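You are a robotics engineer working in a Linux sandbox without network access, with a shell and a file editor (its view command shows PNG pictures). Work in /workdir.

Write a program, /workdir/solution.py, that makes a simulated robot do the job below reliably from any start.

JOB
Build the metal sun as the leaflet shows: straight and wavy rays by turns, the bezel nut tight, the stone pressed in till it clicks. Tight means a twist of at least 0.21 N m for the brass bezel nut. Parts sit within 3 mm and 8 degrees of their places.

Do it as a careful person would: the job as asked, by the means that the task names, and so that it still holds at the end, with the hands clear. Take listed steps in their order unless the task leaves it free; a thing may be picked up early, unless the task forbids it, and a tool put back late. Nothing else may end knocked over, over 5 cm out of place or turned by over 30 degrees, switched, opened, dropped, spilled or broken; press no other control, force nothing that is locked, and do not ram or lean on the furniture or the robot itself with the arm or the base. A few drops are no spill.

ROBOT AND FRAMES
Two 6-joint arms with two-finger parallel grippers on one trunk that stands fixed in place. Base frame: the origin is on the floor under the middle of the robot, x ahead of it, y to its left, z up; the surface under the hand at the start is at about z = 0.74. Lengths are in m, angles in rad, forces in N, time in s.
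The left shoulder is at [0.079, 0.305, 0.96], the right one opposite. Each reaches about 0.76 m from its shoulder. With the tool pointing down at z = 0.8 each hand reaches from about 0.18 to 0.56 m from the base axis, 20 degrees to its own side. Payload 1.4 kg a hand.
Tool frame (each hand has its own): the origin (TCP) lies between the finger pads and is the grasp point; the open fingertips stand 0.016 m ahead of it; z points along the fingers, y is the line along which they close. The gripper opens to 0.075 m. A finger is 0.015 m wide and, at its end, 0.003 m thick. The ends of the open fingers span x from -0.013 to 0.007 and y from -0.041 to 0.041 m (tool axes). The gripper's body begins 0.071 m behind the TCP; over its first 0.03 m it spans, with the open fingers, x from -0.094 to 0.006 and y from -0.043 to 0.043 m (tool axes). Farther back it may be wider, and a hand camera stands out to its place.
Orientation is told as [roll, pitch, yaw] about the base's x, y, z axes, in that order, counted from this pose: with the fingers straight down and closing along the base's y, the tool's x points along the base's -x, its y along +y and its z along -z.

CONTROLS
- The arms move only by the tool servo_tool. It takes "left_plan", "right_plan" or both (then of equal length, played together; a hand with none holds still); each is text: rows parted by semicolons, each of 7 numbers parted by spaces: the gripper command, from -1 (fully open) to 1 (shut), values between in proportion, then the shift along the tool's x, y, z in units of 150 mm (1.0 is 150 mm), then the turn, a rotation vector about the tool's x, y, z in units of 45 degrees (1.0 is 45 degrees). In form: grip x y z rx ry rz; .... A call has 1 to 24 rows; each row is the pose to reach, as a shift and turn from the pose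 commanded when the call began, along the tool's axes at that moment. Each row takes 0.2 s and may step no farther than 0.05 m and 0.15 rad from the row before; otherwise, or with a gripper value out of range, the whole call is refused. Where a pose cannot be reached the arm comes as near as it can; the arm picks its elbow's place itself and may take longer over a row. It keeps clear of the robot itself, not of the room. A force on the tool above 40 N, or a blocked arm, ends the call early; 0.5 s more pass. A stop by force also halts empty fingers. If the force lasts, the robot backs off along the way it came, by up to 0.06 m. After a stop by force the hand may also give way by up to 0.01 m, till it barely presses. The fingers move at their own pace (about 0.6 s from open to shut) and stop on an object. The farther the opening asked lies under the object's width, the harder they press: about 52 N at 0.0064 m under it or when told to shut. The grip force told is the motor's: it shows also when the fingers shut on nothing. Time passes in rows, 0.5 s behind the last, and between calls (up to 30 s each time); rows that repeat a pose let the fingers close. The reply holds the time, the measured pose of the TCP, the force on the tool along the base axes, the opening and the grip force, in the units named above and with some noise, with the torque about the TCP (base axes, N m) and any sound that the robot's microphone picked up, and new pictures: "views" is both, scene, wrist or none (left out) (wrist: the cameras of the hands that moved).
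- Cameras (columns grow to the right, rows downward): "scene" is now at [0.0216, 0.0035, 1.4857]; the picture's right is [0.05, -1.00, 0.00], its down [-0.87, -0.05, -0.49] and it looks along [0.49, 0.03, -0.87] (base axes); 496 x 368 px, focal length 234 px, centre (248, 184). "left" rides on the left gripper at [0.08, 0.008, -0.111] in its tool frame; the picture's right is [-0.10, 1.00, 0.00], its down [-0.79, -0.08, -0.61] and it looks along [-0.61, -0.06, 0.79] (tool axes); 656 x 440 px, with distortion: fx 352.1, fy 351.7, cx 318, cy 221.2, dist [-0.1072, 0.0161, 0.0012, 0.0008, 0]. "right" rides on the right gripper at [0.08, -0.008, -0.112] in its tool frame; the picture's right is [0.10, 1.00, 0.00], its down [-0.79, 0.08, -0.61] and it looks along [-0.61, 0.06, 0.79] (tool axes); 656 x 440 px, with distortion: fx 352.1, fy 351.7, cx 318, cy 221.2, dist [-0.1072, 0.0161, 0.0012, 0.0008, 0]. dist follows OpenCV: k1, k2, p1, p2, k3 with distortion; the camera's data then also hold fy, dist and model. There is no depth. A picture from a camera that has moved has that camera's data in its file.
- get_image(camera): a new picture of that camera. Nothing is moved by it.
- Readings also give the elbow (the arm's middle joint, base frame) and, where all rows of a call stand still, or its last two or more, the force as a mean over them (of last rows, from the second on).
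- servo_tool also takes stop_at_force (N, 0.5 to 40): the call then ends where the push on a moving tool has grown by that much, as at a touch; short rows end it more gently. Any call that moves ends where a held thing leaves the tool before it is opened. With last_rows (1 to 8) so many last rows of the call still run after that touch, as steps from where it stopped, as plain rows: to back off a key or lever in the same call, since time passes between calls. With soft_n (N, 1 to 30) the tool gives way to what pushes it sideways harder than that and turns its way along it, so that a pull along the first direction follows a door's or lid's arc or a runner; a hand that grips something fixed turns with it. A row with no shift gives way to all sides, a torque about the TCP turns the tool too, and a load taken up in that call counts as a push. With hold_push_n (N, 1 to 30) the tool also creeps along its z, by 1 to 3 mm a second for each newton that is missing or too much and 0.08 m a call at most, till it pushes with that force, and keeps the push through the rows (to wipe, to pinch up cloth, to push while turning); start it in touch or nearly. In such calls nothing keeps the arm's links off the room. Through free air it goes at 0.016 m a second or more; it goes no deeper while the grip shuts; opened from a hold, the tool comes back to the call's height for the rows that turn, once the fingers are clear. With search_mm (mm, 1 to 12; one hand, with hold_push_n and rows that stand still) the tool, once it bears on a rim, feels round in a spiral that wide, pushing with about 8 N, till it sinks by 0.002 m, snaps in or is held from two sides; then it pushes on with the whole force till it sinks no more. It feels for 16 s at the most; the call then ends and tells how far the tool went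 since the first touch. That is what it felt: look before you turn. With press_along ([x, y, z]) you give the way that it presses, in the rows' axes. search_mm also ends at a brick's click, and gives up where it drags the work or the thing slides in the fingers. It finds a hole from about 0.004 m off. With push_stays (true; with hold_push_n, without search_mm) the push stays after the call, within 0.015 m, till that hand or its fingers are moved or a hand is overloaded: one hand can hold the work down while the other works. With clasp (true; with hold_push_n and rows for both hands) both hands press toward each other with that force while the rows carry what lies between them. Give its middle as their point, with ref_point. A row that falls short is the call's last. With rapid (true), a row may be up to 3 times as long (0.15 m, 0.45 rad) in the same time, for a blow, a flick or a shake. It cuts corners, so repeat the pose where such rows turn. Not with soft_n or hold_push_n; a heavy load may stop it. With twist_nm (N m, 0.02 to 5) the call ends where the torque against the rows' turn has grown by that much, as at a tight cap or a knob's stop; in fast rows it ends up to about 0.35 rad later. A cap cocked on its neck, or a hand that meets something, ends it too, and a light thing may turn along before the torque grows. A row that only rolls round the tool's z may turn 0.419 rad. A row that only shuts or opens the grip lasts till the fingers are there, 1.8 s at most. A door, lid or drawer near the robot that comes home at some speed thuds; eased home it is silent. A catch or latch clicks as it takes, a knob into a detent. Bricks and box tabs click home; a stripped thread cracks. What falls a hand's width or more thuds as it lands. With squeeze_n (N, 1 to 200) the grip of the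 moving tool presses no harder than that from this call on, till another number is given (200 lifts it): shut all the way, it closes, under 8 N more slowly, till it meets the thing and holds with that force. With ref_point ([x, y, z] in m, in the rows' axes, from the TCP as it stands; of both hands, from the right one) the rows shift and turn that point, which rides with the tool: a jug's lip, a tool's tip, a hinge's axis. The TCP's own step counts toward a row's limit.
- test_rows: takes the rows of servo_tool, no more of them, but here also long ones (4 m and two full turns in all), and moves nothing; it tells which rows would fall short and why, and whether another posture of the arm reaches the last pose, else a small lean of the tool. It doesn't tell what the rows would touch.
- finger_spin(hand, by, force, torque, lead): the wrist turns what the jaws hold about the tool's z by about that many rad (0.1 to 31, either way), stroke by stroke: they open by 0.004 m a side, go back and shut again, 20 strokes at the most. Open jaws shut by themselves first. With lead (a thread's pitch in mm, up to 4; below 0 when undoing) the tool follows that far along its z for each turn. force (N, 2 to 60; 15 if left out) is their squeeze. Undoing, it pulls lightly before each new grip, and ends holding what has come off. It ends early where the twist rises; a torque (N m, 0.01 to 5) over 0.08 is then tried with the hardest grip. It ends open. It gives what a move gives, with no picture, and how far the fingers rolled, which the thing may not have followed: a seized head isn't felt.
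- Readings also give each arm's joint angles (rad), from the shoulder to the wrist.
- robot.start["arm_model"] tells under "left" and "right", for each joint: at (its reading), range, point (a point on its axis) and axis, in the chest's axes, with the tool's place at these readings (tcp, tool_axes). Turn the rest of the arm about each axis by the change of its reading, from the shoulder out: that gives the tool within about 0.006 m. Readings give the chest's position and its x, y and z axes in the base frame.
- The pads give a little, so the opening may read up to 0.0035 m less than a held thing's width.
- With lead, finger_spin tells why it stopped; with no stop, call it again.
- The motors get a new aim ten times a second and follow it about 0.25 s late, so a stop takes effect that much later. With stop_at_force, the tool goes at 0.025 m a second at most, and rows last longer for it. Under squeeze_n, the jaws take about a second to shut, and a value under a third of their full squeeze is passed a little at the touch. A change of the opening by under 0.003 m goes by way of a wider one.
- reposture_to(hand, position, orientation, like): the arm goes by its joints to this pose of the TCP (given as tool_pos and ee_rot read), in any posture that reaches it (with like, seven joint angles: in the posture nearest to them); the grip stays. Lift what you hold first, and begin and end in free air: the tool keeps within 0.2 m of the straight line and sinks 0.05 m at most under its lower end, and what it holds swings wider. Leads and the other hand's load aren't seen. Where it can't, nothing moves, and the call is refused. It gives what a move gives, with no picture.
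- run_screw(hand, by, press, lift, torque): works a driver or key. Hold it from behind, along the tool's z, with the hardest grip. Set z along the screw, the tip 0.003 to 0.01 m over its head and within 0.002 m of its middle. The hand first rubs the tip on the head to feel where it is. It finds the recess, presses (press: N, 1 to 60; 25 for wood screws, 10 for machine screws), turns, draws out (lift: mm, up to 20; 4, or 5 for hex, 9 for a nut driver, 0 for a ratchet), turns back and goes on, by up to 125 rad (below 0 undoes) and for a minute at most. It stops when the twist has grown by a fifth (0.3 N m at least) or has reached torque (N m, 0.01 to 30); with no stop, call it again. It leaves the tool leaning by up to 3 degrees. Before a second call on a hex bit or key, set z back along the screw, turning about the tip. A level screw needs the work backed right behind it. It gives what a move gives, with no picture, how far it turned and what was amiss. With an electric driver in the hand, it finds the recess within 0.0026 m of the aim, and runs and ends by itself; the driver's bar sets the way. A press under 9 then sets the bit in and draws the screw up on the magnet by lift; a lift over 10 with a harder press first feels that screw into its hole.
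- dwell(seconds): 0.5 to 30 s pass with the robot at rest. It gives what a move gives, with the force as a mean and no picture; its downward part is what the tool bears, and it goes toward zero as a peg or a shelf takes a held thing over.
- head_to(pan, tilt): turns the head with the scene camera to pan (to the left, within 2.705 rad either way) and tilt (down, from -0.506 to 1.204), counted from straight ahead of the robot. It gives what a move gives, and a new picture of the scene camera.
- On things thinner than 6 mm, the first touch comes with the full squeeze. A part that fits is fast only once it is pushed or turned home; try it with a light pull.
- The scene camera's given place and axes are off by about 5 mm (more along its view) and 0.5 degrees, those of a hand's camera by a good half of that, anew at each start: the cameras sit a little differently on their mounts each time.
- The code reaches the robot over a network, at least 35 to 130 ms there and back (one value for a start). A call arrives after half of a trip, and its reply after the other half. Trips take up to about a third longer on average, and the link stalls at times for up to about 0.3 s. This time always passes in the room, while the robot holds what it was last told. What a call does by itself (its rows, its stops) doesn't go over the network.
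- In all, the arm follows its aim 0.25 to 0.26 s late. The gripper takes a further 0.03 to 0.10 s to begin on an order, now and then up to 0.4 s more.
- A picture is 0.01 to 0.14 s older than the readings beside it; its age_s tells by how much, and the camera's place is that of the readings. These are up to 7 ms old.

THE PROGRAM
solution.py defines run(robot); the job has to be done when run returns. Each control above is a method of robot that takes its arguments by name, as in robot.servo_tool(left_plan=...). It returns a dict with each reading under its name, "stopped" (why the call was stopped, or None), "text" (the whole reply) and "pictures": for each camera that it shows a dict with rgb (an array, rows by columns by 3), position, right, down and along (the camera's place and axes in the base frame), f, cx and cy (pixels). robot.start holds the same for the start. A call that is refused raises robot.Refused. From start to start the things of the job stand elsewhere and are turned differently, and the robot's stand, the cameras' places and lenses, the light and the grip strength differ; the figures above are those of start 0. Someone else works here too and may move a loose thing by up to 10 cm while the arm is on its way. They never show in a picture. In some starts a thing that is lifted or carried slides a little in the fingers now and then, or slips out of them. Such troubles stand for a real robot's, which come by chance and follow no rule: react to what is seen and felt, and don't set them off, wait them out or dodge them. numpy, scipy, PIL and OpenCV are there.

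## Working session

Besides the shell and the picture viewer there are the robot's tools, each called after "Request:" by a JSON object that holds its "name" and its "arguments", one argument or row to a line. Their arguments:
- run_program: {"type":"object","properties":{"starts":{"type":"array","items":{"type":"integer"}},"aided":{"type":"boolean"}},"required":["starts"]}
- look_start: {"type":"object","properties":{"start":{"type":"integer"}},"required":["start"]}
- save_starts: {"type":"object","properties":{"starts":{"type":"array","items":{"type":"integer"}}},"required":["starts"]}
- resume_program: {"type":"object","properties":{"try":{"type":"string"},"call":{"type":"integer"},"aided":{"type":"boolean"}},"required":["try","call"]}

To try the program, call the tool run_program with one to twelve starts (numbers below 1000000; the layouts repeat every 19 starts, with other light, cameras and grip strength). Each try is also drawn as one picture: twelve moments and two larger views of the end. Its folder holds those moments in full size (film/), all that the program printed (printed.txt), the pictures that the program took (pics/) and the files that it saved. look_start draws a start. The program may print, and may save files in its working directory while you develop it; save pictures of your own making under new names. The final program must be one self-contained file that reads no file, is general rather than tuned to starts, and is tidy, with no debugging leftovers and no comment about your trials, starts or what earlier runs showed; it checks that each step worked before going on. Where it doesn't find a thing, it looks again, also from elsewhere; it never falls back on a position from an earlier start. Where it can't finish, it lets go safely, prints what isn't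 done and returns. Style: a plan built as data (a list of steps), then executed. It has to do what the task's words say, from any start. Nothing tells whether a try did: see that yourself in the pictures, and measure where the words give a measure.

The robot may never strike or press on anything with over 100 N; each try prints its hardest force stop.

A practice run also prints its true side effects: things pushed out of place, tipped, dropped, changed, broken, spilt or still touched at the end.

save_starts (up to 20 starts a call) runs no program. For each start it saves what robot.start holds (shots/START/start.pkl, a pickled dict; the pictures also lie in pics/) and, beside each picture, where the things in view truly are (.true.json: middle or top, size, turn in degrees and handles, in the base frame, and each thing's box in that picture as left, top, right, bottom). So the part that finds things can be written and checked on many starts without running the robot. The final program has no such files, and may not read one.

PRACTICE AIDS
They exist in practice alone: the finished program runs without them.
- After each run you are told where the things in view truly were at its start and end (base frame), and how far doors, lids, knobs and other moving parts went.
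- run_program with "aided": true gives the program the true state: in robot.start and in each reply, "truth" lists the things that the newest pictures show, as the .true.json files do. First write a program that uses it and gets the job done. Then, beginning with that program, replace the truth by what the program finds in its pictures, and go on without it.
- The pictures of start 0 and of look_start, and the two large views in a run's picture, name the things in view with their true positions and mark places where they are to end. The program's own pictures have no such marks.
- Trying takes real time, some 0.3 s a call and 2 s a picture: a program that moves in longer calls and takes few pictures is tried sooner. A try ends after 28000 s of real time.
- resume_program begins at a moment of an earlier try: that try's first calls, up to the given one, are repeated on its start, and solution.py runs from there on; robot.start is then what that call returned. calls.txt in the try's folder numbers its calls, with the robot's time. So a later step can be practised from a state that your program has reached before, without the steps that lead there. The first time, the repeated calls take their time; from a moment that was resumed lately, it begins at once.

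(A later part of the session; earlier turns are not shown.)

```bash
cd /workdir && cat src/i_work.py src/z_plan.py x5.py x3.py dbg.py
```

```text
# ---------------------------------------------------------------- the work

class Workshop:
    """What is known of the table, and the skills that change it."""

    def __init__(self, robot):
        self.robot, self.calibration = robot, Calibration()
        self.hands = [Hand(robot, side, self.calibration) for side in SIDES]
        self.parts = [Part(kind) for kind in ("hub", "plate", "nut", "stone") + RAYS * 5]
        self.hub = self.parts[0]
        self.offset = np.zeros(2)      # from the head camera's idea of a place to the hands'
        self.view = self.site = self.builder = self.inspector = None
        self.glances = 0

    def loose(self, *kinds):
        return [p for p in self.parts[1:] if p.place is None and p.pose is not None and p.kind in (kinds or NAMES)]

    def built(self):
        return [p for p in self.parts if p.place is not None]

    def router(self, *without):
        return Router(self.hands, self.view, [p for p in self.parts if p.pose is not None and p not in without])

    def use(self, hand):
        for other in self.hands:
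            if other is not hand:
                other.park()
        return hand

    def lose(self, part):
        part.pose = part.place = None
        self.calibration.forget(part)

    # ---- looking

    def look_at(self, xy, hand=None, turn=0.0, height=0.075):
        """Hold a hand's camera over a place; returns the hand and its picture."""
        hand = self.use(hand or min(self.hands, key=lambda h: norm(xy - h.arm.base)))
        outward, router = bearing(xy - hand.arm.base), self.router()
        for lean, short, yaw in itertools.product((0, 10, 20, 28, 35), (0, 0.02), (turn, 0)):
            tool = on_table(xy, outward + yaw, height + 0.016) @ shift(-short - lean * 2.4 * MM) @ pointing(0, lean * DEG)
            if router.room(hand, tool) > 0.08:
                hand.opening = hand.FULL_OPENING
                hand.travel(tool)
                return hand, hand.look()
        raise Failure("a place on the table can't be looked at")

    def measure(self, hand, picture, part, xy, radius):
        """Measure a part where it should be; if it isn't there, it has to be sought anew."""
        if not measure(hand, picture, part, xy, radius, [p.xy for p in self.parts if p.pose is not None and p is not part]):
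            self.lose(part)
            raise Failure("the %s isn't where it should be" % NAMES[part.kind])

    def identify(self, spot, wanted):
        """Look closely at a spot; if one of the wanted parts lies there, note its pose."""
        self.glances += 1
        hand, picture = self.look_at(spot.xy, turn=(0, 1.0, -1.0)[self.glances % 3])
        for kind in spot.kinds:
            part = next((p for p in wanted if p.kind == kind and p.pose is None), None)
            taken = [p.xy for p in self.parts if p.pose is not None]
            if part and measure(hand, picture, part, spot.xy, max(spot.size, 0.04), taken):
                return part
        return None

    def survey(self):
        """Check with the head camera that all lies where it's thought to; find what doesn't."""
        self.use(None)
        reply = self.robot.head_to(pan=0.0, tilt=1.05)
        self.view = TableView(Picture(reply["pictures"]["scene"]), self.offset)
        spots, pairs = list(self.view.spots), []
        for part in self.loose() + [self.hub] * (self.hub.pose is not None):
            spot = min(self.view.spots, key=lambda s: norm(s.xy - part.xy) - s.size)
            if norm(spot.xy - part.xy) > max(0.022, spot.size - 0.03):
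                self.lose(part)
            elif spot in spots:
                spots.remove(spot)
                pairs += [part.xy - spot.xy] if spot.size < 0.055 else []
        for spot in sorted(spots, key=lambda s: s.xy[1]) + self.view.spots:
            missing = [p for p in self.parts if p.pose is None]
            part = self.identify(spot, missing) if missing else None
            pairs += [part.xy - spot.xy] if part else []
        self.offset = self.offset + (np.median(pairs, axis=0) if len(pairs) > 2 else 0)
        self.view = TableView(Picture(reply["pictures"]["scene"]), self.offset)
        Hand.note("survey", len(self.view.spots), (self.offset * 1e3).round(1), [p.kind for p in self.parts if p.pose is None])
        missing = [NAMES[p.kind] for p in self.parts if p.pose is None]
        if missing:
            raise Failure("not found: " + ", ".join(missing))

    def sun(self, without=None):
        """The hub and what is built into it, as one shape."""
        return Shape.joined([(self.hub.shape, np.eye(4))] + [(p.shape, p.place) for p in self.built() if p is not without])

    def note_sun(self, where):
        self.hub.pose = where
        for part in self.built():
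            part.pose = where @ part.place

    def track_sun(self, picture, loosely=False):
        """Fit the hub with all that is built into it, from where it was last seen."""
        sun, guess = self.sun(), inv(picture.camera) @ levelled(self.hub.pose)
        spread = [0.004, 0.004, 0.002, 0.01, 0.01, 0.03 if loosely else 0.01]
        fit = picture.fit(sun, guess, spread, WIDE)
        for x, y in [(1, 0), (-1, 0), (0, 1), (0, -1)] if fit.share < 0.8 else []:
            fit = max(fit, picture.fit(sun, guess @ shift(0.005 * x, 0.005 * y), spread, WIDE), key=lambda f: f.score)
        Hand.note("sun", mmdeg(as_vector(inv(self.hub.pose) @ picture.camera @ fit.pose)), round(fit.share, 2), int(fit.score))
        if fit.share < 0.55:
            raise Failure("the sun isn't where it was")
        self.note_sun(picture.camera @ fit.pose)
        return fit.pose

    def inspect(self, hand, turn=0.0):
        """Measure the sun from above, and how each part sits in it; returns those that don't sit well."""
        self.inspector, picture = self.look_at(self.hub.xy, hand, turn)
        hub, built, amiss = self.track_sun(picture, loosely=True), self.built(), []
        if built and all(p.kind in RAYS for p in built):
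            rays = Shape.joined([(p.shape, p.place) for p in built])
            hub = picture.fit(self.hub.shape, hub, [0.002, 0.002, 0.001, 0.005, 0.005, 0.02], FINE, [(rays, hub)]).pose
        for part in built:
            spread = [0.002, 0.002, 0.001, 0.02, 0.02, 0.04] if part.kind in RAYS else [1e-5, 1e-5, 0.003, 0.02, 0.02, 1e-4]
            fit = picture.fit(part.shape, hub @ part.place, spread, WIDE[2:], [(self.sun(without=part), hub)])
            place = inv(hub) @ fit.pose
            Hand.note("sits", part.kind, mmdeg(as_vector(inv(proper_place(part)) @ place)), round(fit.share, 2))
            if fit.share < 0.6 or not sits_well(part, place):
                amiss.append(part)
            elif part.kind in RAYS:
                part.place = place
        self.note_sun(picture.camera @ hub)
        return amiss

    # ---- handling loose parts

    def take(self, part, grasp, where):
        """Pick a part up, unless it's no longer as planned for; `where` is its pose, turned to suit the grasp."""
        hand, router = self.use(grasp.hand), self.router(part)
        gap = router.finger_gap(part.kind, where @ grasp.tool)
        hand.opening = min(WIDTHS[part.kind] + np.clip(gap + 0.008, 0.007, 0.018), hand.FULL_OPENING)
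        hand.travel(shift(z=0.03) @ where @ grasp.tool)
        self.measure(hand, hand.look(), part, part.xy, 0.04)
        planned, where = where, part.pose if part.kind in RAYS else pose(part.pose[:3, 3], where[:3, :3])
        change = as_vector(inv(planned) @ where)
        if norm(change[:2]) > 0.012 or abs(change[5]) > 0.15 or hand.room(where @ grasp.tool) < 0.02:
            return False
        hand.descend(where @ grasp.tool, within=1.3 * MM, tries=3)
        hand.grip(0)
        self.calibration.forget(part)
        Hand.note("take", hand.side[0], part.kind, int(grasp.lean / DEG), "B" * grasp.backward, hand.width)
        if abs(hand.width - WIDTHS[part.kind] + 0.0015) > 0.003:
            self.lose(part)
            raise Failure("the fingers didn't close on the " + NAMES[part.kind])
        hand.part, hand.held = part, inv(hand.tool) @ part.pose
        hand.held[1, 3] = (inv(grasp.tool) @ inv(where) @ part.pose)[1, 3]
        hand.move(shift(z=0.012) @ hand.tool, step=0.006)
        return True

    def holding_at(self, hand, where, tool):
        """The tool's pose that has the held part level at `where`; a round part keeps the tool's heading."""
        if hand.part.kind not in RAYS:
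            where = where @ spin(yaw_of(inv(where) @ tool @ hand.held))
        return where @ inv(hand.held)

    def carry_to(self, hand, tool):
        hand.follow(self.router(hand.part).carrying_way(hand, tool))

    def let_go(self, hand):
        hand.grip(hand.width + 0.011)
        hand.part = hand.held = None
        hand.move(shift(z=0.03) @ hand.tool, step=0.008)

    def put_down(self, hand, where, tool):
        """Set the held part on the table and look where it has come to lie."""
        part = hand.part
        self.carry_to(hand, shift(z=0.015) @ self.holding_at(hand, where, tool))
        hand.move(shift(z=-0.003) @ self.holding_at(hand, where, tool), step=0.004)
        part.pose = levelled(hand.tool @ hand.held)
        self.let_go(hand)
        self.measure(hand, hand.look(), part, part.xy, 0.025)

    def put_away(self, hand):
        """Set the held part down at the handiest free place."""
        kind, router = hand.part.kind, self.router(hand.part)
        places, cramped = router.free_places(kind, self.site[:2, 3])
        places = turns(kind, places)
        costs = router.costs(Grasp(hand, inv(hand.held), 0, False), kind, places) + cramped[:, None]
        costs += 10 * norm(places[..., :2, 3] - hand.tool[:2, 3])
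        where = places[np.unravel_index(costs.argmin(), costs.shape)]
        self.put_down(hand, where, where @ inv(hand.held))

    def recover(self):
        """Get the hands empty and clear of the table after a step has failed."""
        for hand in self.hands:
            if hand.part:
                hand.grip(0)
                if hand.width > 0.6 * WIDTHS[hand.part.kind]:
                    self.put_away(hand)
                else:
                    self.lose(hand.part)
            if hand.opening == 0:
                self.let_go(hand)

    def rake(self, part):
        """Draw a part that can't be grasped towards the robot with a fingertip."""
        hand, first, last = self.router(part).best_rake(part)
        self.measure(*self.look_at(part.xy, hand, height=0.055), part, part.xy, 0.04)
        hand, first, last = self.router(part).best_rake(part)
        Hand.note("rake", hand.side[0], part.kind, (first[:3, 3] * 1e3).round(), (last[:3, 3] * 1e3).round(), np.arccos(-first[2, 2]) / DEG)
        self.use(hand).opening = 0
        hand.travel(shift(z=0.025) @ first)
        hand.descend(shift(z=0.003) @ first, drop=0.015, within=2.5 * MM, tries=2)
        self.calibration.forget(part)
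        hand.move(first, last, step=0.006)
        back = (first - last)[:2, 3]
        hand.move(shift(*(0.01 * back / norm(back)), 0.02) @ last, step=0.008)
        near = part.xy - 0.6 * back
        self.measure(*self.look_at(near, hand), part, near, 0.05)

    def fetch(self, part, target, aside=False):
        """Get a part into a hand that can set it on the target, or with aside only out of the site.

        Returns that hand and the planned pose of its tool.
        """
        for _ in range(10):
            router = self.router(part)
            cost, grasp, here, there, final = router.next_move(
                part, router.goal(part.kind, target, self.builder), self.site[:2, 3], aside)
            if np.isinf(cost):
                self.rake(part)
                continue
            if final and part is not self.hub and self.inspector is not grasp.hand:
                self.inspect(grasp.hand)
            if not self.take(part, grasp, here):
                continue
            if final:
                return grasp.hand, there @ grasp.tool
            self.put_down(grasp.hand, there, there @ grasp.tool)
            if aside:
                return None
        raise Failure("the %s can't be brought to its place" % NAMES[part.kind])

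    # ---- building

    def line_up(self, hand, place, tool, clear):
        """Hold the part `clear` above its place in the sun, as the camera sees both; returns its height."""
        points = np.array([(-0.014, 0, 0), (0, 0, 0)]) * (hand.part.kind in RAYS)
        self.carry_to(hand, shift(z=clear + 0.008) @ self.holding_at(hand, self.hub.pose @ place, tool))
        for attempt in range(8):
            picture = hand.look()
            measure_held(hand, picture)
            self.track_sun(picture)
            miss = inv(self.hub.pose @ place) @ hand.tool @ hand.held
            Hand.note("MISS", mmdeg(as_vector(miss)))
            sideways = (carry(miss, points) - points)[:, :2] * [0.5 if hand.part.kind in RAYS else 1, 1]
            if attempt and norm(sideways).max() < (0.6 + attempt / 15) * MM:
                break
            hand.descend(shift(z=clear) @ self.holding_at(hand, self.hub.pose @ place, tool), within=0.6 * MM)
        return miss[2, 3]

    def set_in(self, hand, place, tool, clear):
        """Lower the held part into its place; if it comes to rest too high, try a little to the side."""
        for x, y in (0, 0), (0, 0), (0.5, 0.9), (0.5, -0.9), (-0.8, 0), (0.5, 1.7), (0.5, -1.7):
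            height, start = self.line_up(hand, place @ shift(x * MM, y * MM), tool, clear), hand.tool[2, 3]
            hand.sink(height + 0.005)
            Hand.note("SUNK", x, y, round(height * 1e3, 1), round((start - hand.tool[2, 3]) * 1e3, 1), hand.reply[hand.side + "_force"])
            if start - hand.tool[2, 3] > height - 0.0025:
                return
            hand.move(shift(z=start + 0.004 - hand.tool[2, 3]) @ hand.tool, step=0.005)
        raise Failure("the %s doesn't go into its place" % NAMES[hand.part.kind])

    def confirm(self, hand, part, place):
        """Let go, and check that the part sits in its place."""
        self.let_go(hand)
        part.place = place
        if all(part in self.inspect(hand, turn) for turn in (0, 1.0)):
            self.lose(part)
            raise Failure("the %s doesn't sit in its place" % NAMES[part.kind])

    def prepare(self):
        """Choose where to build, bring everything within reach, clear the site and set the hub there."""
        for _ in range(8):
            far = [p for p in self.loose() + [self.hub] if np.isinf(self.router(p).taking_cost(p.kind, p.pose))]
            if not far:
                break
            self.rake(min(far, key=lambda p: p.xy[0]))
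        if self.site is None:
            self.site, self.builder = self.router(*self.parts).choose_site(self.hub, self.loose())
            Hand.note("site", self.builder.side, self.site[:2, 3])
        self.clear_site()
        if norm(self.hub.xy - self.site[:2, 3]) > 0.008:
            hand, tool = self.fetch(self.hub, self.site)
            self.put_down(hand, self.site, tool)
        for turn in 1.0, -1.0, 0:
            self.measure(*self.look_at(self.hub.xy, self.builder, turn), self.hub, self.hub.xy, 0.02)
        self.site, self.inspector = on_table(self.hub.xy, yaw_of(self.site)), self.builder

    def clear_site(self):
        while True:
            inside = [p for p in self.loose() if in_site(p, self.site[:2, 3])]
            if not inside:
                return
            part = min(inside, key=lambda p: self.router(p).taking_cost(p.kind, p.pose))
            self.fetch(part, self.site @ PLACES.get(part.kind, seat(0)), aside=True)

    def add_ray(self, kind, pocket):
        self.clear_site()
        target = levelled(self.hub.pose) @ seat(pocket)

        def effort(part):
            router = self.router(part)
            finish = router.goal(kind, target, self.builder)
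            return min([4.0] + [router.costs(g, kind, part.pose) + finish(g)[0] for g in Grasp.all(self.hands, kind)]) \
                + norm(part.xy - self.hub.xy)

        part = min(self.loose(kind), key=effort)
        hand, tool = self.fetch(part, target)
        self.set_in(hand, seat(pocket) @ shift(0.4 * MM), tool, 0.0095)
        self.confirm(hand, part, seat(pocket))

    def add_plate(self):
        part, = self.loose("plate")
        self.clear_site()
        hand, tool = self.fetch(part, levelled(self.hub.pose) @ PLACES["plate"])
        self.set_in(hand, PLACES["plate"], tool, 0.025)
        self.confirm(hand, part, PLACES["plate"])


PLACES = {"plate": shift(z=7.7 * MM), "nut": shift(z=20.7 * MM), "stone": shift(z=33 * MM)}


def proper_place(part):
    return seat(round(yaw_of(part.place) * 5 / np.pi)) if part.kind in RAYS else PLACES[part.kind]


def sits_well(part, place):
    miss = as_vector(inv(proper_place(part)) @ place)
    return norm(miss[:3]) < 2.5 * MM and norm(miss[3:]) < 6 * DEG


# ---------------------------------------------------------------- the plan

PLAN = [("set the hub where it can be worked on", Workshop.prepare, ())]
PLAN += [("put a %s ray into pocket %d" % (kind, pocket + 1), Workshop.add_ray, (kind, pocket))
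         for first, kind in enumerate(RAYS) for pocket in range(first, 10, 2)]
PLAN += [("put the face plate on", Workshop.add_plate, ())]


def build(shop, plan=PLAN):
    for title, step, arguments in plan:
        for attempt in range(6):
            try:
                Hand.note("=====", title, shop.robot.mark(shop, title))
                shop.recover()
                shop.survey()
                step(shop, *arguments)
                break
            except Failure as trouble:
                print("Trouble (%s): %s" % (title, trouble))
                Hand.note("TROUBLE", trouble)
        else:
            return
    shop.use(None)
def run(robot):
    robot=Spy(robot); shop=Workshop(robot)
    try:
        c=robot.start['clock']
        restore(shop,_pk.load(open('/workdir/runs/012_start3/snap370.pkl' if c<900 else '/workdir/runs/012_start13/snap567.pkl','rb')))
        shop.survey(); shop.inspect(shop.builder)
        part,=shop.loose('nut')
        hand,tool=shop.fetch(part,levelled(shop.hub.pose)@PLACES['nut'])
        h=shop.line_up(hand,PLACES['nut'],tool,.012); z0=hand.tool[2,3]
        note('state',robot.mark(shop,'hover'))
        for i in range(3):
            hand.sink(.004); note('sunk',h,z0-hand.tool[2,3],hand.reply[hand.side+'_force'])
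        hand.look(); note('state',robot.mark(shop,'sunk'),truths(robot,'nut'))
        for i in range(5):
            r=hand.take(robot.finger_spin(hand=hand.side,by=6.28,torque=0.3,lead=1.25))
            note(mmdeg(as_vector(inv(shop.hub.pose)@hand.tool)),r['clock'],r[hand.side+'_force'],hand.width)
            hand.look(); note(truths(robot,'nut'),truths(robot,'hub'))
        note(r['text'])
    finally: robot.save()
def run(robot):
    robot=Spy(robot); shop=Workshop(robot)
    try: build(shop)
    finally: robot.save()


# ---- development wrapper
import pickle as _pk
np.set_printoptions(suppress=True, linewidth=200, precision=3)
_F = open('dbg.txt', 'w')
def mmdeg(v): return np.r_[v[:3]*1e3, v[3:]/DEG].round(1)
def note(*a): print(*a, file=_F, flush=True)
Hand.note = staticmethod(note)
class Spy:
    def __init__(s, robot):
        s.r = robot; s.start = robot.start; s.Refused = robot.Refused; s.log = [('start', {}, robot.start)]; s.states = {}
        if 'arm_model' not in s.start: s.start['arm_model'] = _pk.load(open('/workdir/shots/0/start.pkl', 'rb'))['arm_model']
    def __getattr__(s, name):
        def f(**k):
            r = getattr(s.r, name)(**k); s.log.append((name, k, r))
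            known = ('stopped', 'text', 'clock', 'pictures', 'chest', 'head', 'left_', 'right_', 'truth', 'taken', 'stops so far', 'hardest press')
            extra = {a: b for a, b in r.items() if not a.startswith(known) and 'joints allow' not in a}
            if r.get('stopped') or extra or name not in ('servo_tool', 'get_image'): note('#', len(s.log)-1, name, r.get('stopped'), extra)
            if name == 'get_image': note('# pic', len(s.log)-1)
            return r
        return f
    def save(s): _pk.dump(s.log, open('log.pkl', 'wb')); _pk.dump(s.states, open('states.pkl', 'wb'))
    def mark(s, shop, title): s.states[len(s.log)-1] = (title, snapshot(shop)); return len(s.log)-1
KIND={'sun hub':'hub','straight brass ray':'straight','wavy copper ray':'wavy','copper face plate':'plate','brass bezel nut':'nut','turquoise centre stone':'stone'}

def snapshot(shop):
    P=shop.parts; c=shop.calibration
    return copy.deepcopy(dict(parts=[(p.kind,p.pose,p.place) for p in P],offset=shop.offset,site=shop.site,builder=shop.builder and shop.builder.side,state=c.state,cover=c.cover,
        slots={(k if isinstance(k,str) else P.index(k)):v for k,v in c.slots.items()},
        hands=[dict(mount=h.mount,mount_fits=h.mount_fits,aim=h.aim,opening=h.opening,held=h.held,part=h.part and P.index(h.part)) for h in shop.hands]))
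def restore(shop,S):
    P=shop.parts; c=shop.calibration
    for p,(k,a,b) in zip(P,S['parts']): p.pose,p.place=a,b
    shop.offset,shop.site,c.state,c.cover=S['offset'],S['site'],S['state'],S['cover']
    shop.builder=next((h for h in shop.hands if h.side==S['builder']),None)
    c.slots={(k if isinstance(k,str) else P[k]):v for k,v in S['slots'].items()}
    for h,d in zip(shop.hands,S['hands']):
        h.__dict__.update(d); h.part=None if d['part'] is None else P[d['part']]
def truths(robot,kind):
    for n,k,r in robot.log[::-1]:
        t=[(t['centre'],t['yaw'],t['tilt']) for t in r.get('truth',[]) if KIND.get(t['name'])==kind]
        if t: return t
    return []
```

```bash
cd /workdir && cat src/c_vision.py src/d_calib.py src/f_see.py src/g_table.py
```

```text
# ---------------------------------------------------------------- pictures

@dataclass
class Fit:
    pose: np.ndarray      # of the thing, in the camera's frame
    weight: np.ndarray    # information matrix, for steps in the thing's frame
    score: float          # how many edge pixels agree
    share: float          # the share of the unhidden model edges that was found


class Picture:
    """One camera picture. `camera` is the best guess of the camera's pose in the base frame."""
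    CHANNELS = np.array([[0.33, 0.4, 0.27], [0.55, 0.15, -0.7], [0.7, -0.9, 0.2]], np.float32)

    def __init__(self, data):
        self.rgb = np.ascontiguousarray(data["rgb"])
        self.focal = np.array([data["f"], data.get("fy", data["f"])])
        self.centre = np.array([data["cx"], data["cy"]])
        self.dist = data.get("dist", (0,) * 5)
        axes = np.transpose([data["right"], data["down"], data["along"]])
        self.camera = pose(data["position"], Rotation.from_matrix(axes).as_matrix())
        self.hidden = np.zeros(self.rgb.shape[:2], np.uint8)
        self.edges = self.find_edges()

    def project(self, points):
        depth = np.maximum(points[..., 2], 1e-3)
        x, y = (np.clip(points[..., i] / depth, -2, 2) for i in (0, 1))
        k1, k2, p1, p2, k3 = self.dist
        r2 = x * x + y * y
        gain = 1 + r2 * (k1 + r2 * (k2 + r2 * k3))
        return np.stack([x * gain + 2 * p1 * x * y + p2 * (r2 + 2 * x * x),
                         y * gain + p1 * (r2 + 2 * y * y) + 2 * p2 * x * y], -1) * self.focal + self.centre

    def find_edges(self):
        """Sub-pixel colour edges: places, normals and weights."""
        image = cv2.GaussianBlur(self.rgb.astype(np.float32), (0, 0), 0.7) @ self.CHANNELS.T
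        gx, gy = cv2.Scharr(image, -1, 1, 0) / 32, cv2.Scharr(image, -1, 0, 1) / 32
        xx, yy, xy = (gx * gx).sum(2), (gy * gy).sum(2), (gx * gy).sum(2)
        angle = 0.5 * np.arctan2(2 * xy, xx - yy)
        size = np.sqrt(0.5 * (xx + yy + np.hypot(xx - yy, 2 * xy)))
        v, u = np.indices(size.shape, np.float32)
        nu, nv = np.cos(angle), np.sin(angle)
        before, after = (cv2.remap(size, u + s * nu, v + s * nv, cv2.INTER_LINEAR) for s in (-1, 1))
        k = (size > before) & (size >= after) & (size > max(2.0, 2.5 * np.median(size)))
        k[:2] = k[-2:] = k[:, :2] = k[:, -2:] = False
        offset = 0.5 * (before[k] - after[k]) / (before[k] + after[k] - 2 * size[k])
        normals = np.c_[nu[k], nv[k]]
        return np.c_[u[k], v[k]] + offset[:, None] * normals, normals, np.minimum(size[k] / 10, 1)

    def shows(self, pixels):
        u, v = np.round(pixels).astype(int).T
        rows, cols = self.hidden.shape
        inside = (u > 1) & (v > 1) & (u < cols - 2) & (v < rows - 2)
        return inside & (self.hidden[v.clip(0, rows - 1), u.clip(0, cols - 1)] == 0)

    def hide(self, shape, where, margin=3):
        """Leave out what a shape (posed in the camera's frame) covers."""
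        mask = fill(self.hidden.shape, self.project(carry(where, shape.triangles)))
        self.hidden |= cv2.dilate(mask, cv2.getStructuringElement(cv2.MORPH_ELLIPSE, (2 * margin + 1,) * 2))

    def pair_edges(self, shape, where, samples, reach):
        """Pair each edge pixel with a model sample that is near and runs the same way."""
        places, normals, weights = self.edges
        points = carry(where, shape.points[samples])
        pixels = self.project(points)
        along = self.project(points + 1e-4 * shape.tangents[samples] @ where[:3, :3].T) - pixels
        along /= norm(along)[:, None] + 1e-12
        across = along[:, ::-1] * [-1, 1]
        near = np.flatnonzero(((places > pixels.min(0) - reach) & (places < pixels.max(0) + reach)).all(1))
        near = near[self.shows(places[near])]
        distance, j = cKDTree(pixels).query(places[near], k=6, distance_upper_bound=reach + 2)
        j = np.minimum(j, len(samples) - 1)
        step = places[near, None] - pixels[j]
        slide = np.abs((step * along[j]).sum(2))
        unfit = np.isinf(distance) | (slide > 2.2) | (np.abs((across[j] * normals[near, None]).sum(2)) < 0.9)
        cost = np.abs((step * across[j]).sum(2)) + 0.1 * slide + 100 * unfit
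        good = cost.min(1, initial=100) < reach
        j, near = j[good, cost[good].argmin(1)], near[good]
        return samples[j], places[near], across[j], weights[near]

    def fit(self, shape, guess, spread, reaches=(8, 6, 4, 3, 2, 1.5, 1.2), behind=()):
        """Fit a shape's edges. `behind` lists (shape, pose) of things that may hide some of them."""
        where, prior = guess, np.diag(1 / np.square(spread))
        for i, reach in enumerate(reaches):
            if i % 3 == 0:
                samples = shape.edges_seen(inv(where)[:3, 3])
                for other, there in behind:
                    points = carry(inv(there) @ where, shape.points[samples])
                    samples = samples[~other.hides(inv(there)[:3, 3], points)]
                if len(samples) < 10:
                    return Fit(guess, np.zeros((6, 6)), 0.0, 0.0)
            j, places, across, weights = self.pair_edges(shape, where, samples, reach)
            for _ in range(2):
                points = carry(where, shape.points[j])
                pixels = self.project(points)
                miss = ((places - pixels) * across).sum(1)
                slope = ((self.project(points + 1e-5 * where[:3, :3].T[:, None]) - pixels) * across).sum(2).T / 1e-5
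                slope = np.c_[slope, np.cross(shape.points[j], slope)]
                trust = weights / (1 + (3 * miss / reach) ** 2) * (0.6 / reach) ** 2
                weight = slope.T @ (slope * trust[:, None])
                pull = slope.T @ (trust * miss) + prior @ as_vector(inv(where) @ guess)
                where = where @ as_pose(np.linalg.solve(weight + prior, pull))
        pixels = self.project(carry(where, shape.points[samples]))
        pixels, close = pixels[self.shows(pixels)], places[np.abs(miss) < 0.9]
        found = (cKDTree(close).query(pixels)[0] < 2).sum() if len(close) else 0
        return Fit(where, weight, (weights * np.exp(-2 * miss ** 2)).sum(), found / max(len(pixels), 30))

    def from_above(self, frame, x, y):
        """The picture laid on the plane z = 0 of a frame, rows along y; black where it's hidden."""
        grid = np.stack([*np.meshgrid(x, y), np.zeros((len(y), len(x)))], -1)
        pixels = self.project(carry(inv(self.camera) @ frame, grid)).astype(np.float32)
        return cv2.remap(self.rgb * (self.hidden == 0)[..., None], pixels, None, cv2.INTER_LINEAR).astype(np.float32)

    def search(self, kind, xy, radius, height=0.0):
        """Likely poses (base frame) of a part lying near xy, by its colour and its silhouette."""
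        corners, cell = SHAPES[kind].corners, MM if radius < 0.05 else 1.5 * MM
        middle = np.array([(corners[:, 0].min() + corners[:, 0].max()) / 2, 0, 0])
        half, play = int(norm(corners - middle)[:].max() / cell) + 14, int(radius / cell)
        steps = np.arange(-half - play, half + play + 1) * cell
        plane = on_table(xy, height=height + 4 * MM)
        likeness = colour_match(self.from_above(plane, steps, steps), kind)
        eye, found = (inv(plane) @ self.camera)[:3, 3], []
        for yaw in np.arange(0, 360, 5) * DEG if kind in RAYS else [0.0]:
            place = spin(yaw) @ pose(-middle)
            points = carry(shift(z=-4 * MM) @ place, SHAPES[kind].triangles)
            shadow = eye[:2] + (points[..., :2] - eye[:2]) * eye[2] / (eye[2] - points[..., 2:])
            body = fill((2 * half + 1,) * 2, shadow / cell + half).astype(np.float32)
            ring = cv2.dilate(body, np.ones((9, 9))) - body
            scores = cv2.matchTemplate(likeness, body / body.sum() - ring / ring.sum(), cv2.TM_CCORR)
            for _ in range(2):
                _, score, _, peak = cv2.minMaxLoc(scores)
                found.append((score, on_table(xy + (np.array(peak) - play) * cell, height=height) @ place))
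                cv2.circle(scores, peak, int(0.02 / cell), -2, -1)
        distinct = []
        for score, place in sorted(found, key=lambda f: -f[0]):
            steps = [as_vector(inv(place) @ other) for other in distinct]
            if score > 0.5 and all(norm(s[:2]) > 0.012 or abs(s[5]) > 0.3 for s in steps):
                distinct.append(place)
        return distinct[:5]


def fill(size, triangles):
    mask = np.zeros(size, np.uint8)
    for triangle in np.round(triangles * 16).astype(np.int32):
        cv2.fillConvexPoly(mask, triangle, 1, shift=4)
    return mask


def balanced(image):
    """The image with the grey table made neutral, and the table's brightness."""
    grey = (image.min(2) > 45) & (np.ptp(image, axis=2) < 0.2 * image.max(2))
    table = np.median(image[grey], axis=0) if grey.sum() > 100 else np.full(3, 150.0)
    return image * (table.mean() / table).astype(np.float32), table.mean()


def colour_match(image, kind):
    """From 1 where the colour suits the part to -1 on the table; 0 where it can't be told."""
    image, level = balanced(image)
    warmth = (image[..., 0] - image[..., 2]) / (image.sum(2) + 20)
    if kind == "stone":
        match = np.clip((-warmth - 0.12) / 0.06, -1, 1)
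    else:
        match = np.clip((warmth - 0.07) / 0.05, -1, 1)
        glint = image.mean(2) > min(1.25 * level, 245)
        match[glint] = np.maximum(match[glint], 0.3)
    match[image.max(2) < 25] = 0
    return match


# ---------------------------------------------------------------- calibration

@dataclass(eq=False)
class Part:
    kind: str
    pose: np.ndarray = None     # in the base frame; None while it isn't known
    place: np.ndarray = None    # in the hub's frame, once it's built in

    @property
    def shape(self):
        return SHAPES[self.kind]

    @property
    def xy(self):
        """The middle of the part."""
        return carry(self.pose, [0.025 * (self.kind in RAYS), 0, 0])[:2]


class Calibration:
    """A Kalman filter over both arms' errors and the places of the parts seen lying on the table."""
    ARM_SPREAD = np.ravel([
        [0.008, 0.008, 0.008, 0.04, 0.03, 0.05],       # joint offsets
        [0, 0.01, 0.05, 0.15, 0.05, 0],                # sag, by the hand's lever on each joint
        [0.012, 0.012, 0.012, 0.003, 0.003, 0.003],    # errors that vary with each joint's angle
        [0.012, 0.012, 0.012, 0.003, 0.003, 0.003],
        [0.005, 0.005, 0.002, 0.008, 0.008, 0],        # the arm's foot
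        [0.002, 0.002, 0.002, 0.005, 0.005, 0.005]])   # the gripper on its flange
    NOISE = np.diag(np.square([0.7 * MM] * 3 + [0.004] * 3))

    def __init__(self):
        size = len(self.ARM_SPREAD)
        self.slots = {side: slice(i * size, (i + 1) * size) for i, side in enumerate(SIDES)}
        self.state = np.zeros(2 * size)
        self.cover = np.diag(np.tile(self.ARM_SPREAD ** 2, 2))

    def tool(self, hand, q, state=None):
        """Where the tool truly is at these joint readings."""
        offset, sag, sine, cosine, foot, flange = (self.state if state is None else state)[
            self.slots[hand.side]].reshape(6, 6)
        tool, points, axes = hand.arm.chain(q)
        lever = np.cross(axes, carry(tool, [-0.035, 0, -0.09]) - points)[:, 2]
        q = q + offset + sag * lever + sine * np.sin(2 * q) + cosine * np.cos(2 * q)
        return pose(points[0]) @ as_pose(foot) @ pose(-points[0]) @ hand.arm.forward(q) @ as_pose(flange)

    def forget(self, part):
        self.slots.pop(part, None)

    def learn(self, hand, part, fit):
        """Take in one sighting of a part that lies flat on the table."""
        seen = hand.tool @ hand.mount @ fit.pose
        if part not in self.slots:
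            self.slots[part] = slice(len(self.state), len(self.state) + 3)
            self.state = np.r_[self.state, seen[:2, 3], yaw_of(seen)]
            self.cover = np.pad(self.cover, (0, 3)) + np.diag(np.pad([0.01, 0.01, 1.0], (len(self.cover), 0)))
        slot, period = self.slots[part], {"hub": np.pi / 5, "straight": 2 * np.pi, "wavy": 2 * np.pi}.get(part.kind)

        def miss(state):
            camera = self.tool(hand, hand.q, state) @ hand.mount
            step = inv(camera @ fit.pose) @ on_table(state[slot][:2], state[slot][2])
            yaw = yaw_of(step)
            return as_vector(step @ spin((wrap(yaw, period) if period else 0) - yaw))

        noise = np.linalg.inv(0.2 * fit.weight + np.eye(6)) + self.NOISE
        if not period:
            noise += np.diag([0, 0, 1e-6, 1e-3, 1e-3, 1])
        state, slope = self.state, np.zeros((6, len(self.state)))
        for _ in range(2):
            now = miss(state)
            for i in np.r_[self.slots[hand.side], slot]:
                slope[:, i] = (miss(state + 1e-5 * (np.arange(len(state)) == i)) - now) / 1e-5
            surprise = slope @ (state - self.state) - now
            doubt = np.linalg.inv(slope @ self.cover @ slope.T + noise)
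            gain = self.cover @ slope.T @ doubt
            state = self.state + gain @ surprise
        if surprise @ doubt @ surprise > 40:
            self.forget(part)
        else:
            for other, at in self.slots.items():
                if isinstance(other, Part) and other.pose is not None:
                    other.pose = shift(*(state - self.state)[at][:2]) @ other.pose
            self.state, self.cover = state, self.cover - gain @ slope @ self.cover
        return surprise @ doubt @ surprise


# ---------------------------------------------------------------- measuring parts

WIDE, FINE = (10, 8, 6, 6, 4, 4, 3, 2, 1.5, 1.2), (3, 2, 1.5, 1.2)


def spread_of(kind, across, up, tilt, turn):
    return [across, across, up, tilt, tilt, turn if kind in RAYS + ("hub",) else 1e-4]


def locate(picture, kind, xy, radius, taken=(), expected=None):
    """The fit of a part that lies near xy but not at one of the taken places, or None."""
    guesses = picture.search(kind, xy, radius)
    if kind == "hub":
        guesses = [guess @ spin(yaw * DEG) for guess in guesses[:1] for yaw in range(0, 36, 9)]
    guesses += [] if expected is None else [levelled(expected)]
    for scale in 1, 0.92, 1.08:
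        found = []
        for guess in guesses:
            guess = inv(picture.camera) @ guess
            guess[:3, 3] *= scale
            fit = picture.fit(SHAPES[kind], guess, spread_of(kind, 0.005, 0.01, 0.05, 0.1), WIDE)
            seen = Part(kind, picture.camera @ fit.pose)
            if fit.share > 0.75 and fit.score > 50 and all(norm(seen.xy - other) > 0.014 for other in taken):
                found.append((2 * norm(seen.xy - xy) - fit.share, len(found), fit))
        if found:
            return min(found)[2]
    return None


def measure(hand, picture, part, xy, radius, taken=()):
    """Find a part in a hand's picture, learn from it, and note its pose as that hand sees it from here."""
    fit = locate(picture, part.kind, xy, radius, taken, part.pose)
    if fit is None:
        return False
    chi = hand.calibration.learn(hand, part, fit)
    picture.camera = hand.tool @ hand.mount
    guess = inv(picture.camera) @ levelled(picture.camera @ fit.pose)
    fit = picture.fit(part.shape, guess, spread_of(part.kind, 0.005, 0.002, 0.006, 0.1), FINE)
    part.pose = levelled(picture.camera @ fit.pose)
    hand.note("measure", hand.side[0], part.kind, mmdeg(as_vector(picture.camera @ fit.pose)), round(fit.share, 2), int(chi))
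    return True


def measure_held(hand, picture):
    """Note how the part sits between the fingers, and leave it out of the picture from here on."""
    kind, shape, before = hand.part.kind, hand.part.shape, hand.held
    spread = spread_of(kind, 0.004, 0.003, 0.06 if kind in RAYS else 0.015, 0.15)
    fit = picture.fit(shape, inv(hand.mount) @ before, spread, WIDE)
    if fit.share < 0.8:
        pivot = shift(0.02 * (kind in RAYS))
        for angle, x, z in itertools.product(np.arange(-3, 4) * 0.13 if kind in RAYS else [0], (0, -0.006, 0.006), (0, 0.005)):
            guess = shift(x, 0, z) @ before @ pivot @ spin(angle) @ inv(pivot)
            fit = max(fit, picture.fit(shape, inv(hand.mount) @ guess, spread, WIDE), key=lambda f: f.score)
    hand.note("held", kind, mmdeg(as_vector(inv(before) @ hand.mount @ fit.pose)), round(fit.share, 2), int(fit.score))
    if fit.share < 0.45:
        raise Failure("the %s isn't seen between the fingers" % NAMES[kind])
    hand.held = hand.mount @ fit.pose
    picture.hide(shape, fit.pose)


# ---------------------------------------------------------------- the table as the head camera sees it

@dataclass(eq=False)
class Spot:
    xy: np.ndarray
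    kinds: list       # what it may be, the likeliest first
    size: float       # how far it spreads from xy


class TableView:
    """The table's near and right edges, what stands on it, and the coloured spots that may be parts."""
    CELL = 3 * MM
    X, Y = np.arange(0.12, 0.88, CELL), np.arange(-0.75, 0.75, CELL)
    LOOKS = {"hub": (90, 0.3, 1), "plate": (88, 0.65, 1), "nut": (36, 0.3, 1),
             "straight": (41, 0.3, 3.3), "wavy": (41, 0.65, 2.6)}   # root of the area (mm), redness, slenderness

    def __init__(self, picture, offset):
        image = picture.from_above(on_table(-offset), self.X, self.Y)
        soft = cv2.GaussianBlur(image, (0, 0), 1)
        slope = np.hypot(*np.gradient(soft, axis=(0, 1))).max(2)
        plain = (slope < 3) & (soft.min(2) > 80) & (np.ptp(soft, axis=2) < 0.25 * soft.max(2))
        labels, _ = ndimage.label(ndimage.binary_opening(plain, iterations=2))
        table = labels == 1 + np.bincount(labels.ravel())[1:].argmax()
        rows, cols = table[table.sum(1) > 50], table[:, table.sum(0) > 50]
        self.near = self.X[int(np.percentile(rows.argmax(1), 20))] - 2 * self.CELL
        self.right = self.Y[int(np.percentile(cols.argmax(0), 20))] - 2 * self.CELL
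        top = (self.X > self.near + 0.012) & (self.Y[:, None] > self.right + 0.012)

        behind = self.behind_leaflet(table)
        leaflet = behind > 0
        self.leeway = np.where(leaflet, -behind, ndimage.distance_transform_edt(~leaflet) * self.CELL)

        weight = cv2.GaussianBlur(table.astype(np.float32), (0, 0), 12)[..., None] + 1e-6
        ratio = soft / (cv2.GaussianBlur(soft * table[..., None], (0, 0), 12) / weight + 1)
        stuff = top & ~table & (self.leeway > 0.01) & (np.abs(ratio - 1).max(2) > 0.12)
        labels, count = ndimage.label(ndimage.binary_fill_holes(ndimage.binary_closing(stuff)), np.ones((3, 3)))
        self.spots, clutter = [], leaflet
        for blob in (labels == i + 1 for i in range(count)):
            points = np.c_[self.X[blob.nonzero()[1]], self.Y[blob.nonzero()[0]]]
            if len(points) >= 25:
                kinds, middle = self.guess(points, *ratio[blob].mean(0)), points.mean(0)
                if kinds and middle[0] < 0.8:
                    self.spots.append(Spot(middle, kinds, norm(points - middle).max()))
                else:
                    clutter = clutter | blob
        self.room = ndimage.distance_transform_edt(top & ~clutter) * self.CELL

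    def behind_leaflet(self, table):
        """How far each cell lies behind the leaflet's foot: the longest line where the table ends early."""
        front = self.X[::-1][table[:, ::-1].argmax(1)]
        rows = np.flatnonzero(table.any(1) & (front < 0.82) & (front > 0.5))
        most, behind = 40, np.tile(self.X - 0.85, (len(self.Y), 1))
        for slant in np.arange(-0.5, 0.5, 0.02) if len(rows) else []:
            y, depth = self.Y[rows], front[rows] - slant * self.Y[rows]
            agree = (np.abs(depth - depth[:, None]) < 0.005) & (np.abs(y - y[:, None]) < 0.24)
            line = agree.sum(1).argmax()
            if agree[line].sum() > most:
                most, span = agree[line].sum(), y[agree[line]]
                beside = np.abs(self.Y - (span[0] + span[-1]) / 2) < 0.235
                behind = beside[:, None] * (self.X - depth[line] - slant * self.Y[:, None] - 2 * self.CELL)
        return behind

    def guess(self, points, red, green, blue):
        """The kinds of part that a blob of this shape and colour (against the table's) may be."""
        warmth = (red - blue) / (red + green + blue)
        if warmth < 0.015:
            return ["stone"] if warmth < -0.06 and green > 0.88 * blue and len(points) < 200 else []
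        redness = (red - green) / (red - blue)
        short, long = np.linalg.eigvalsh(np.cov(points.T))
        extent, slender = np.sqrt(len(points)) * self.CELL / MM, np.sqrt(long / (short + 1e-9))
        unlike = {kind: (np.log(extent / a) / 0.2) ** 2 + ((redness - b) / 0.15) ** 2 + (np.log(slender / c) / 0.35) ** 2
                  for kind, (a, b, c) in self.LOOKS.items()}
        return sorted(unlike, key=unlike.get)

    def at(self, chart, xy):
        """The values of a chart (`room`: to edges and clutter; `leeway`: to the leaflet) at places."""
        i, j = (np.clip(np.round((np.asarray(xy)[..., k] - axis[0]) / self.CELL).astype(int), 0, len(axis) - 1)
                for k, axis in enumerate((self.X, self.Y)))
        return chart[j, i]
```

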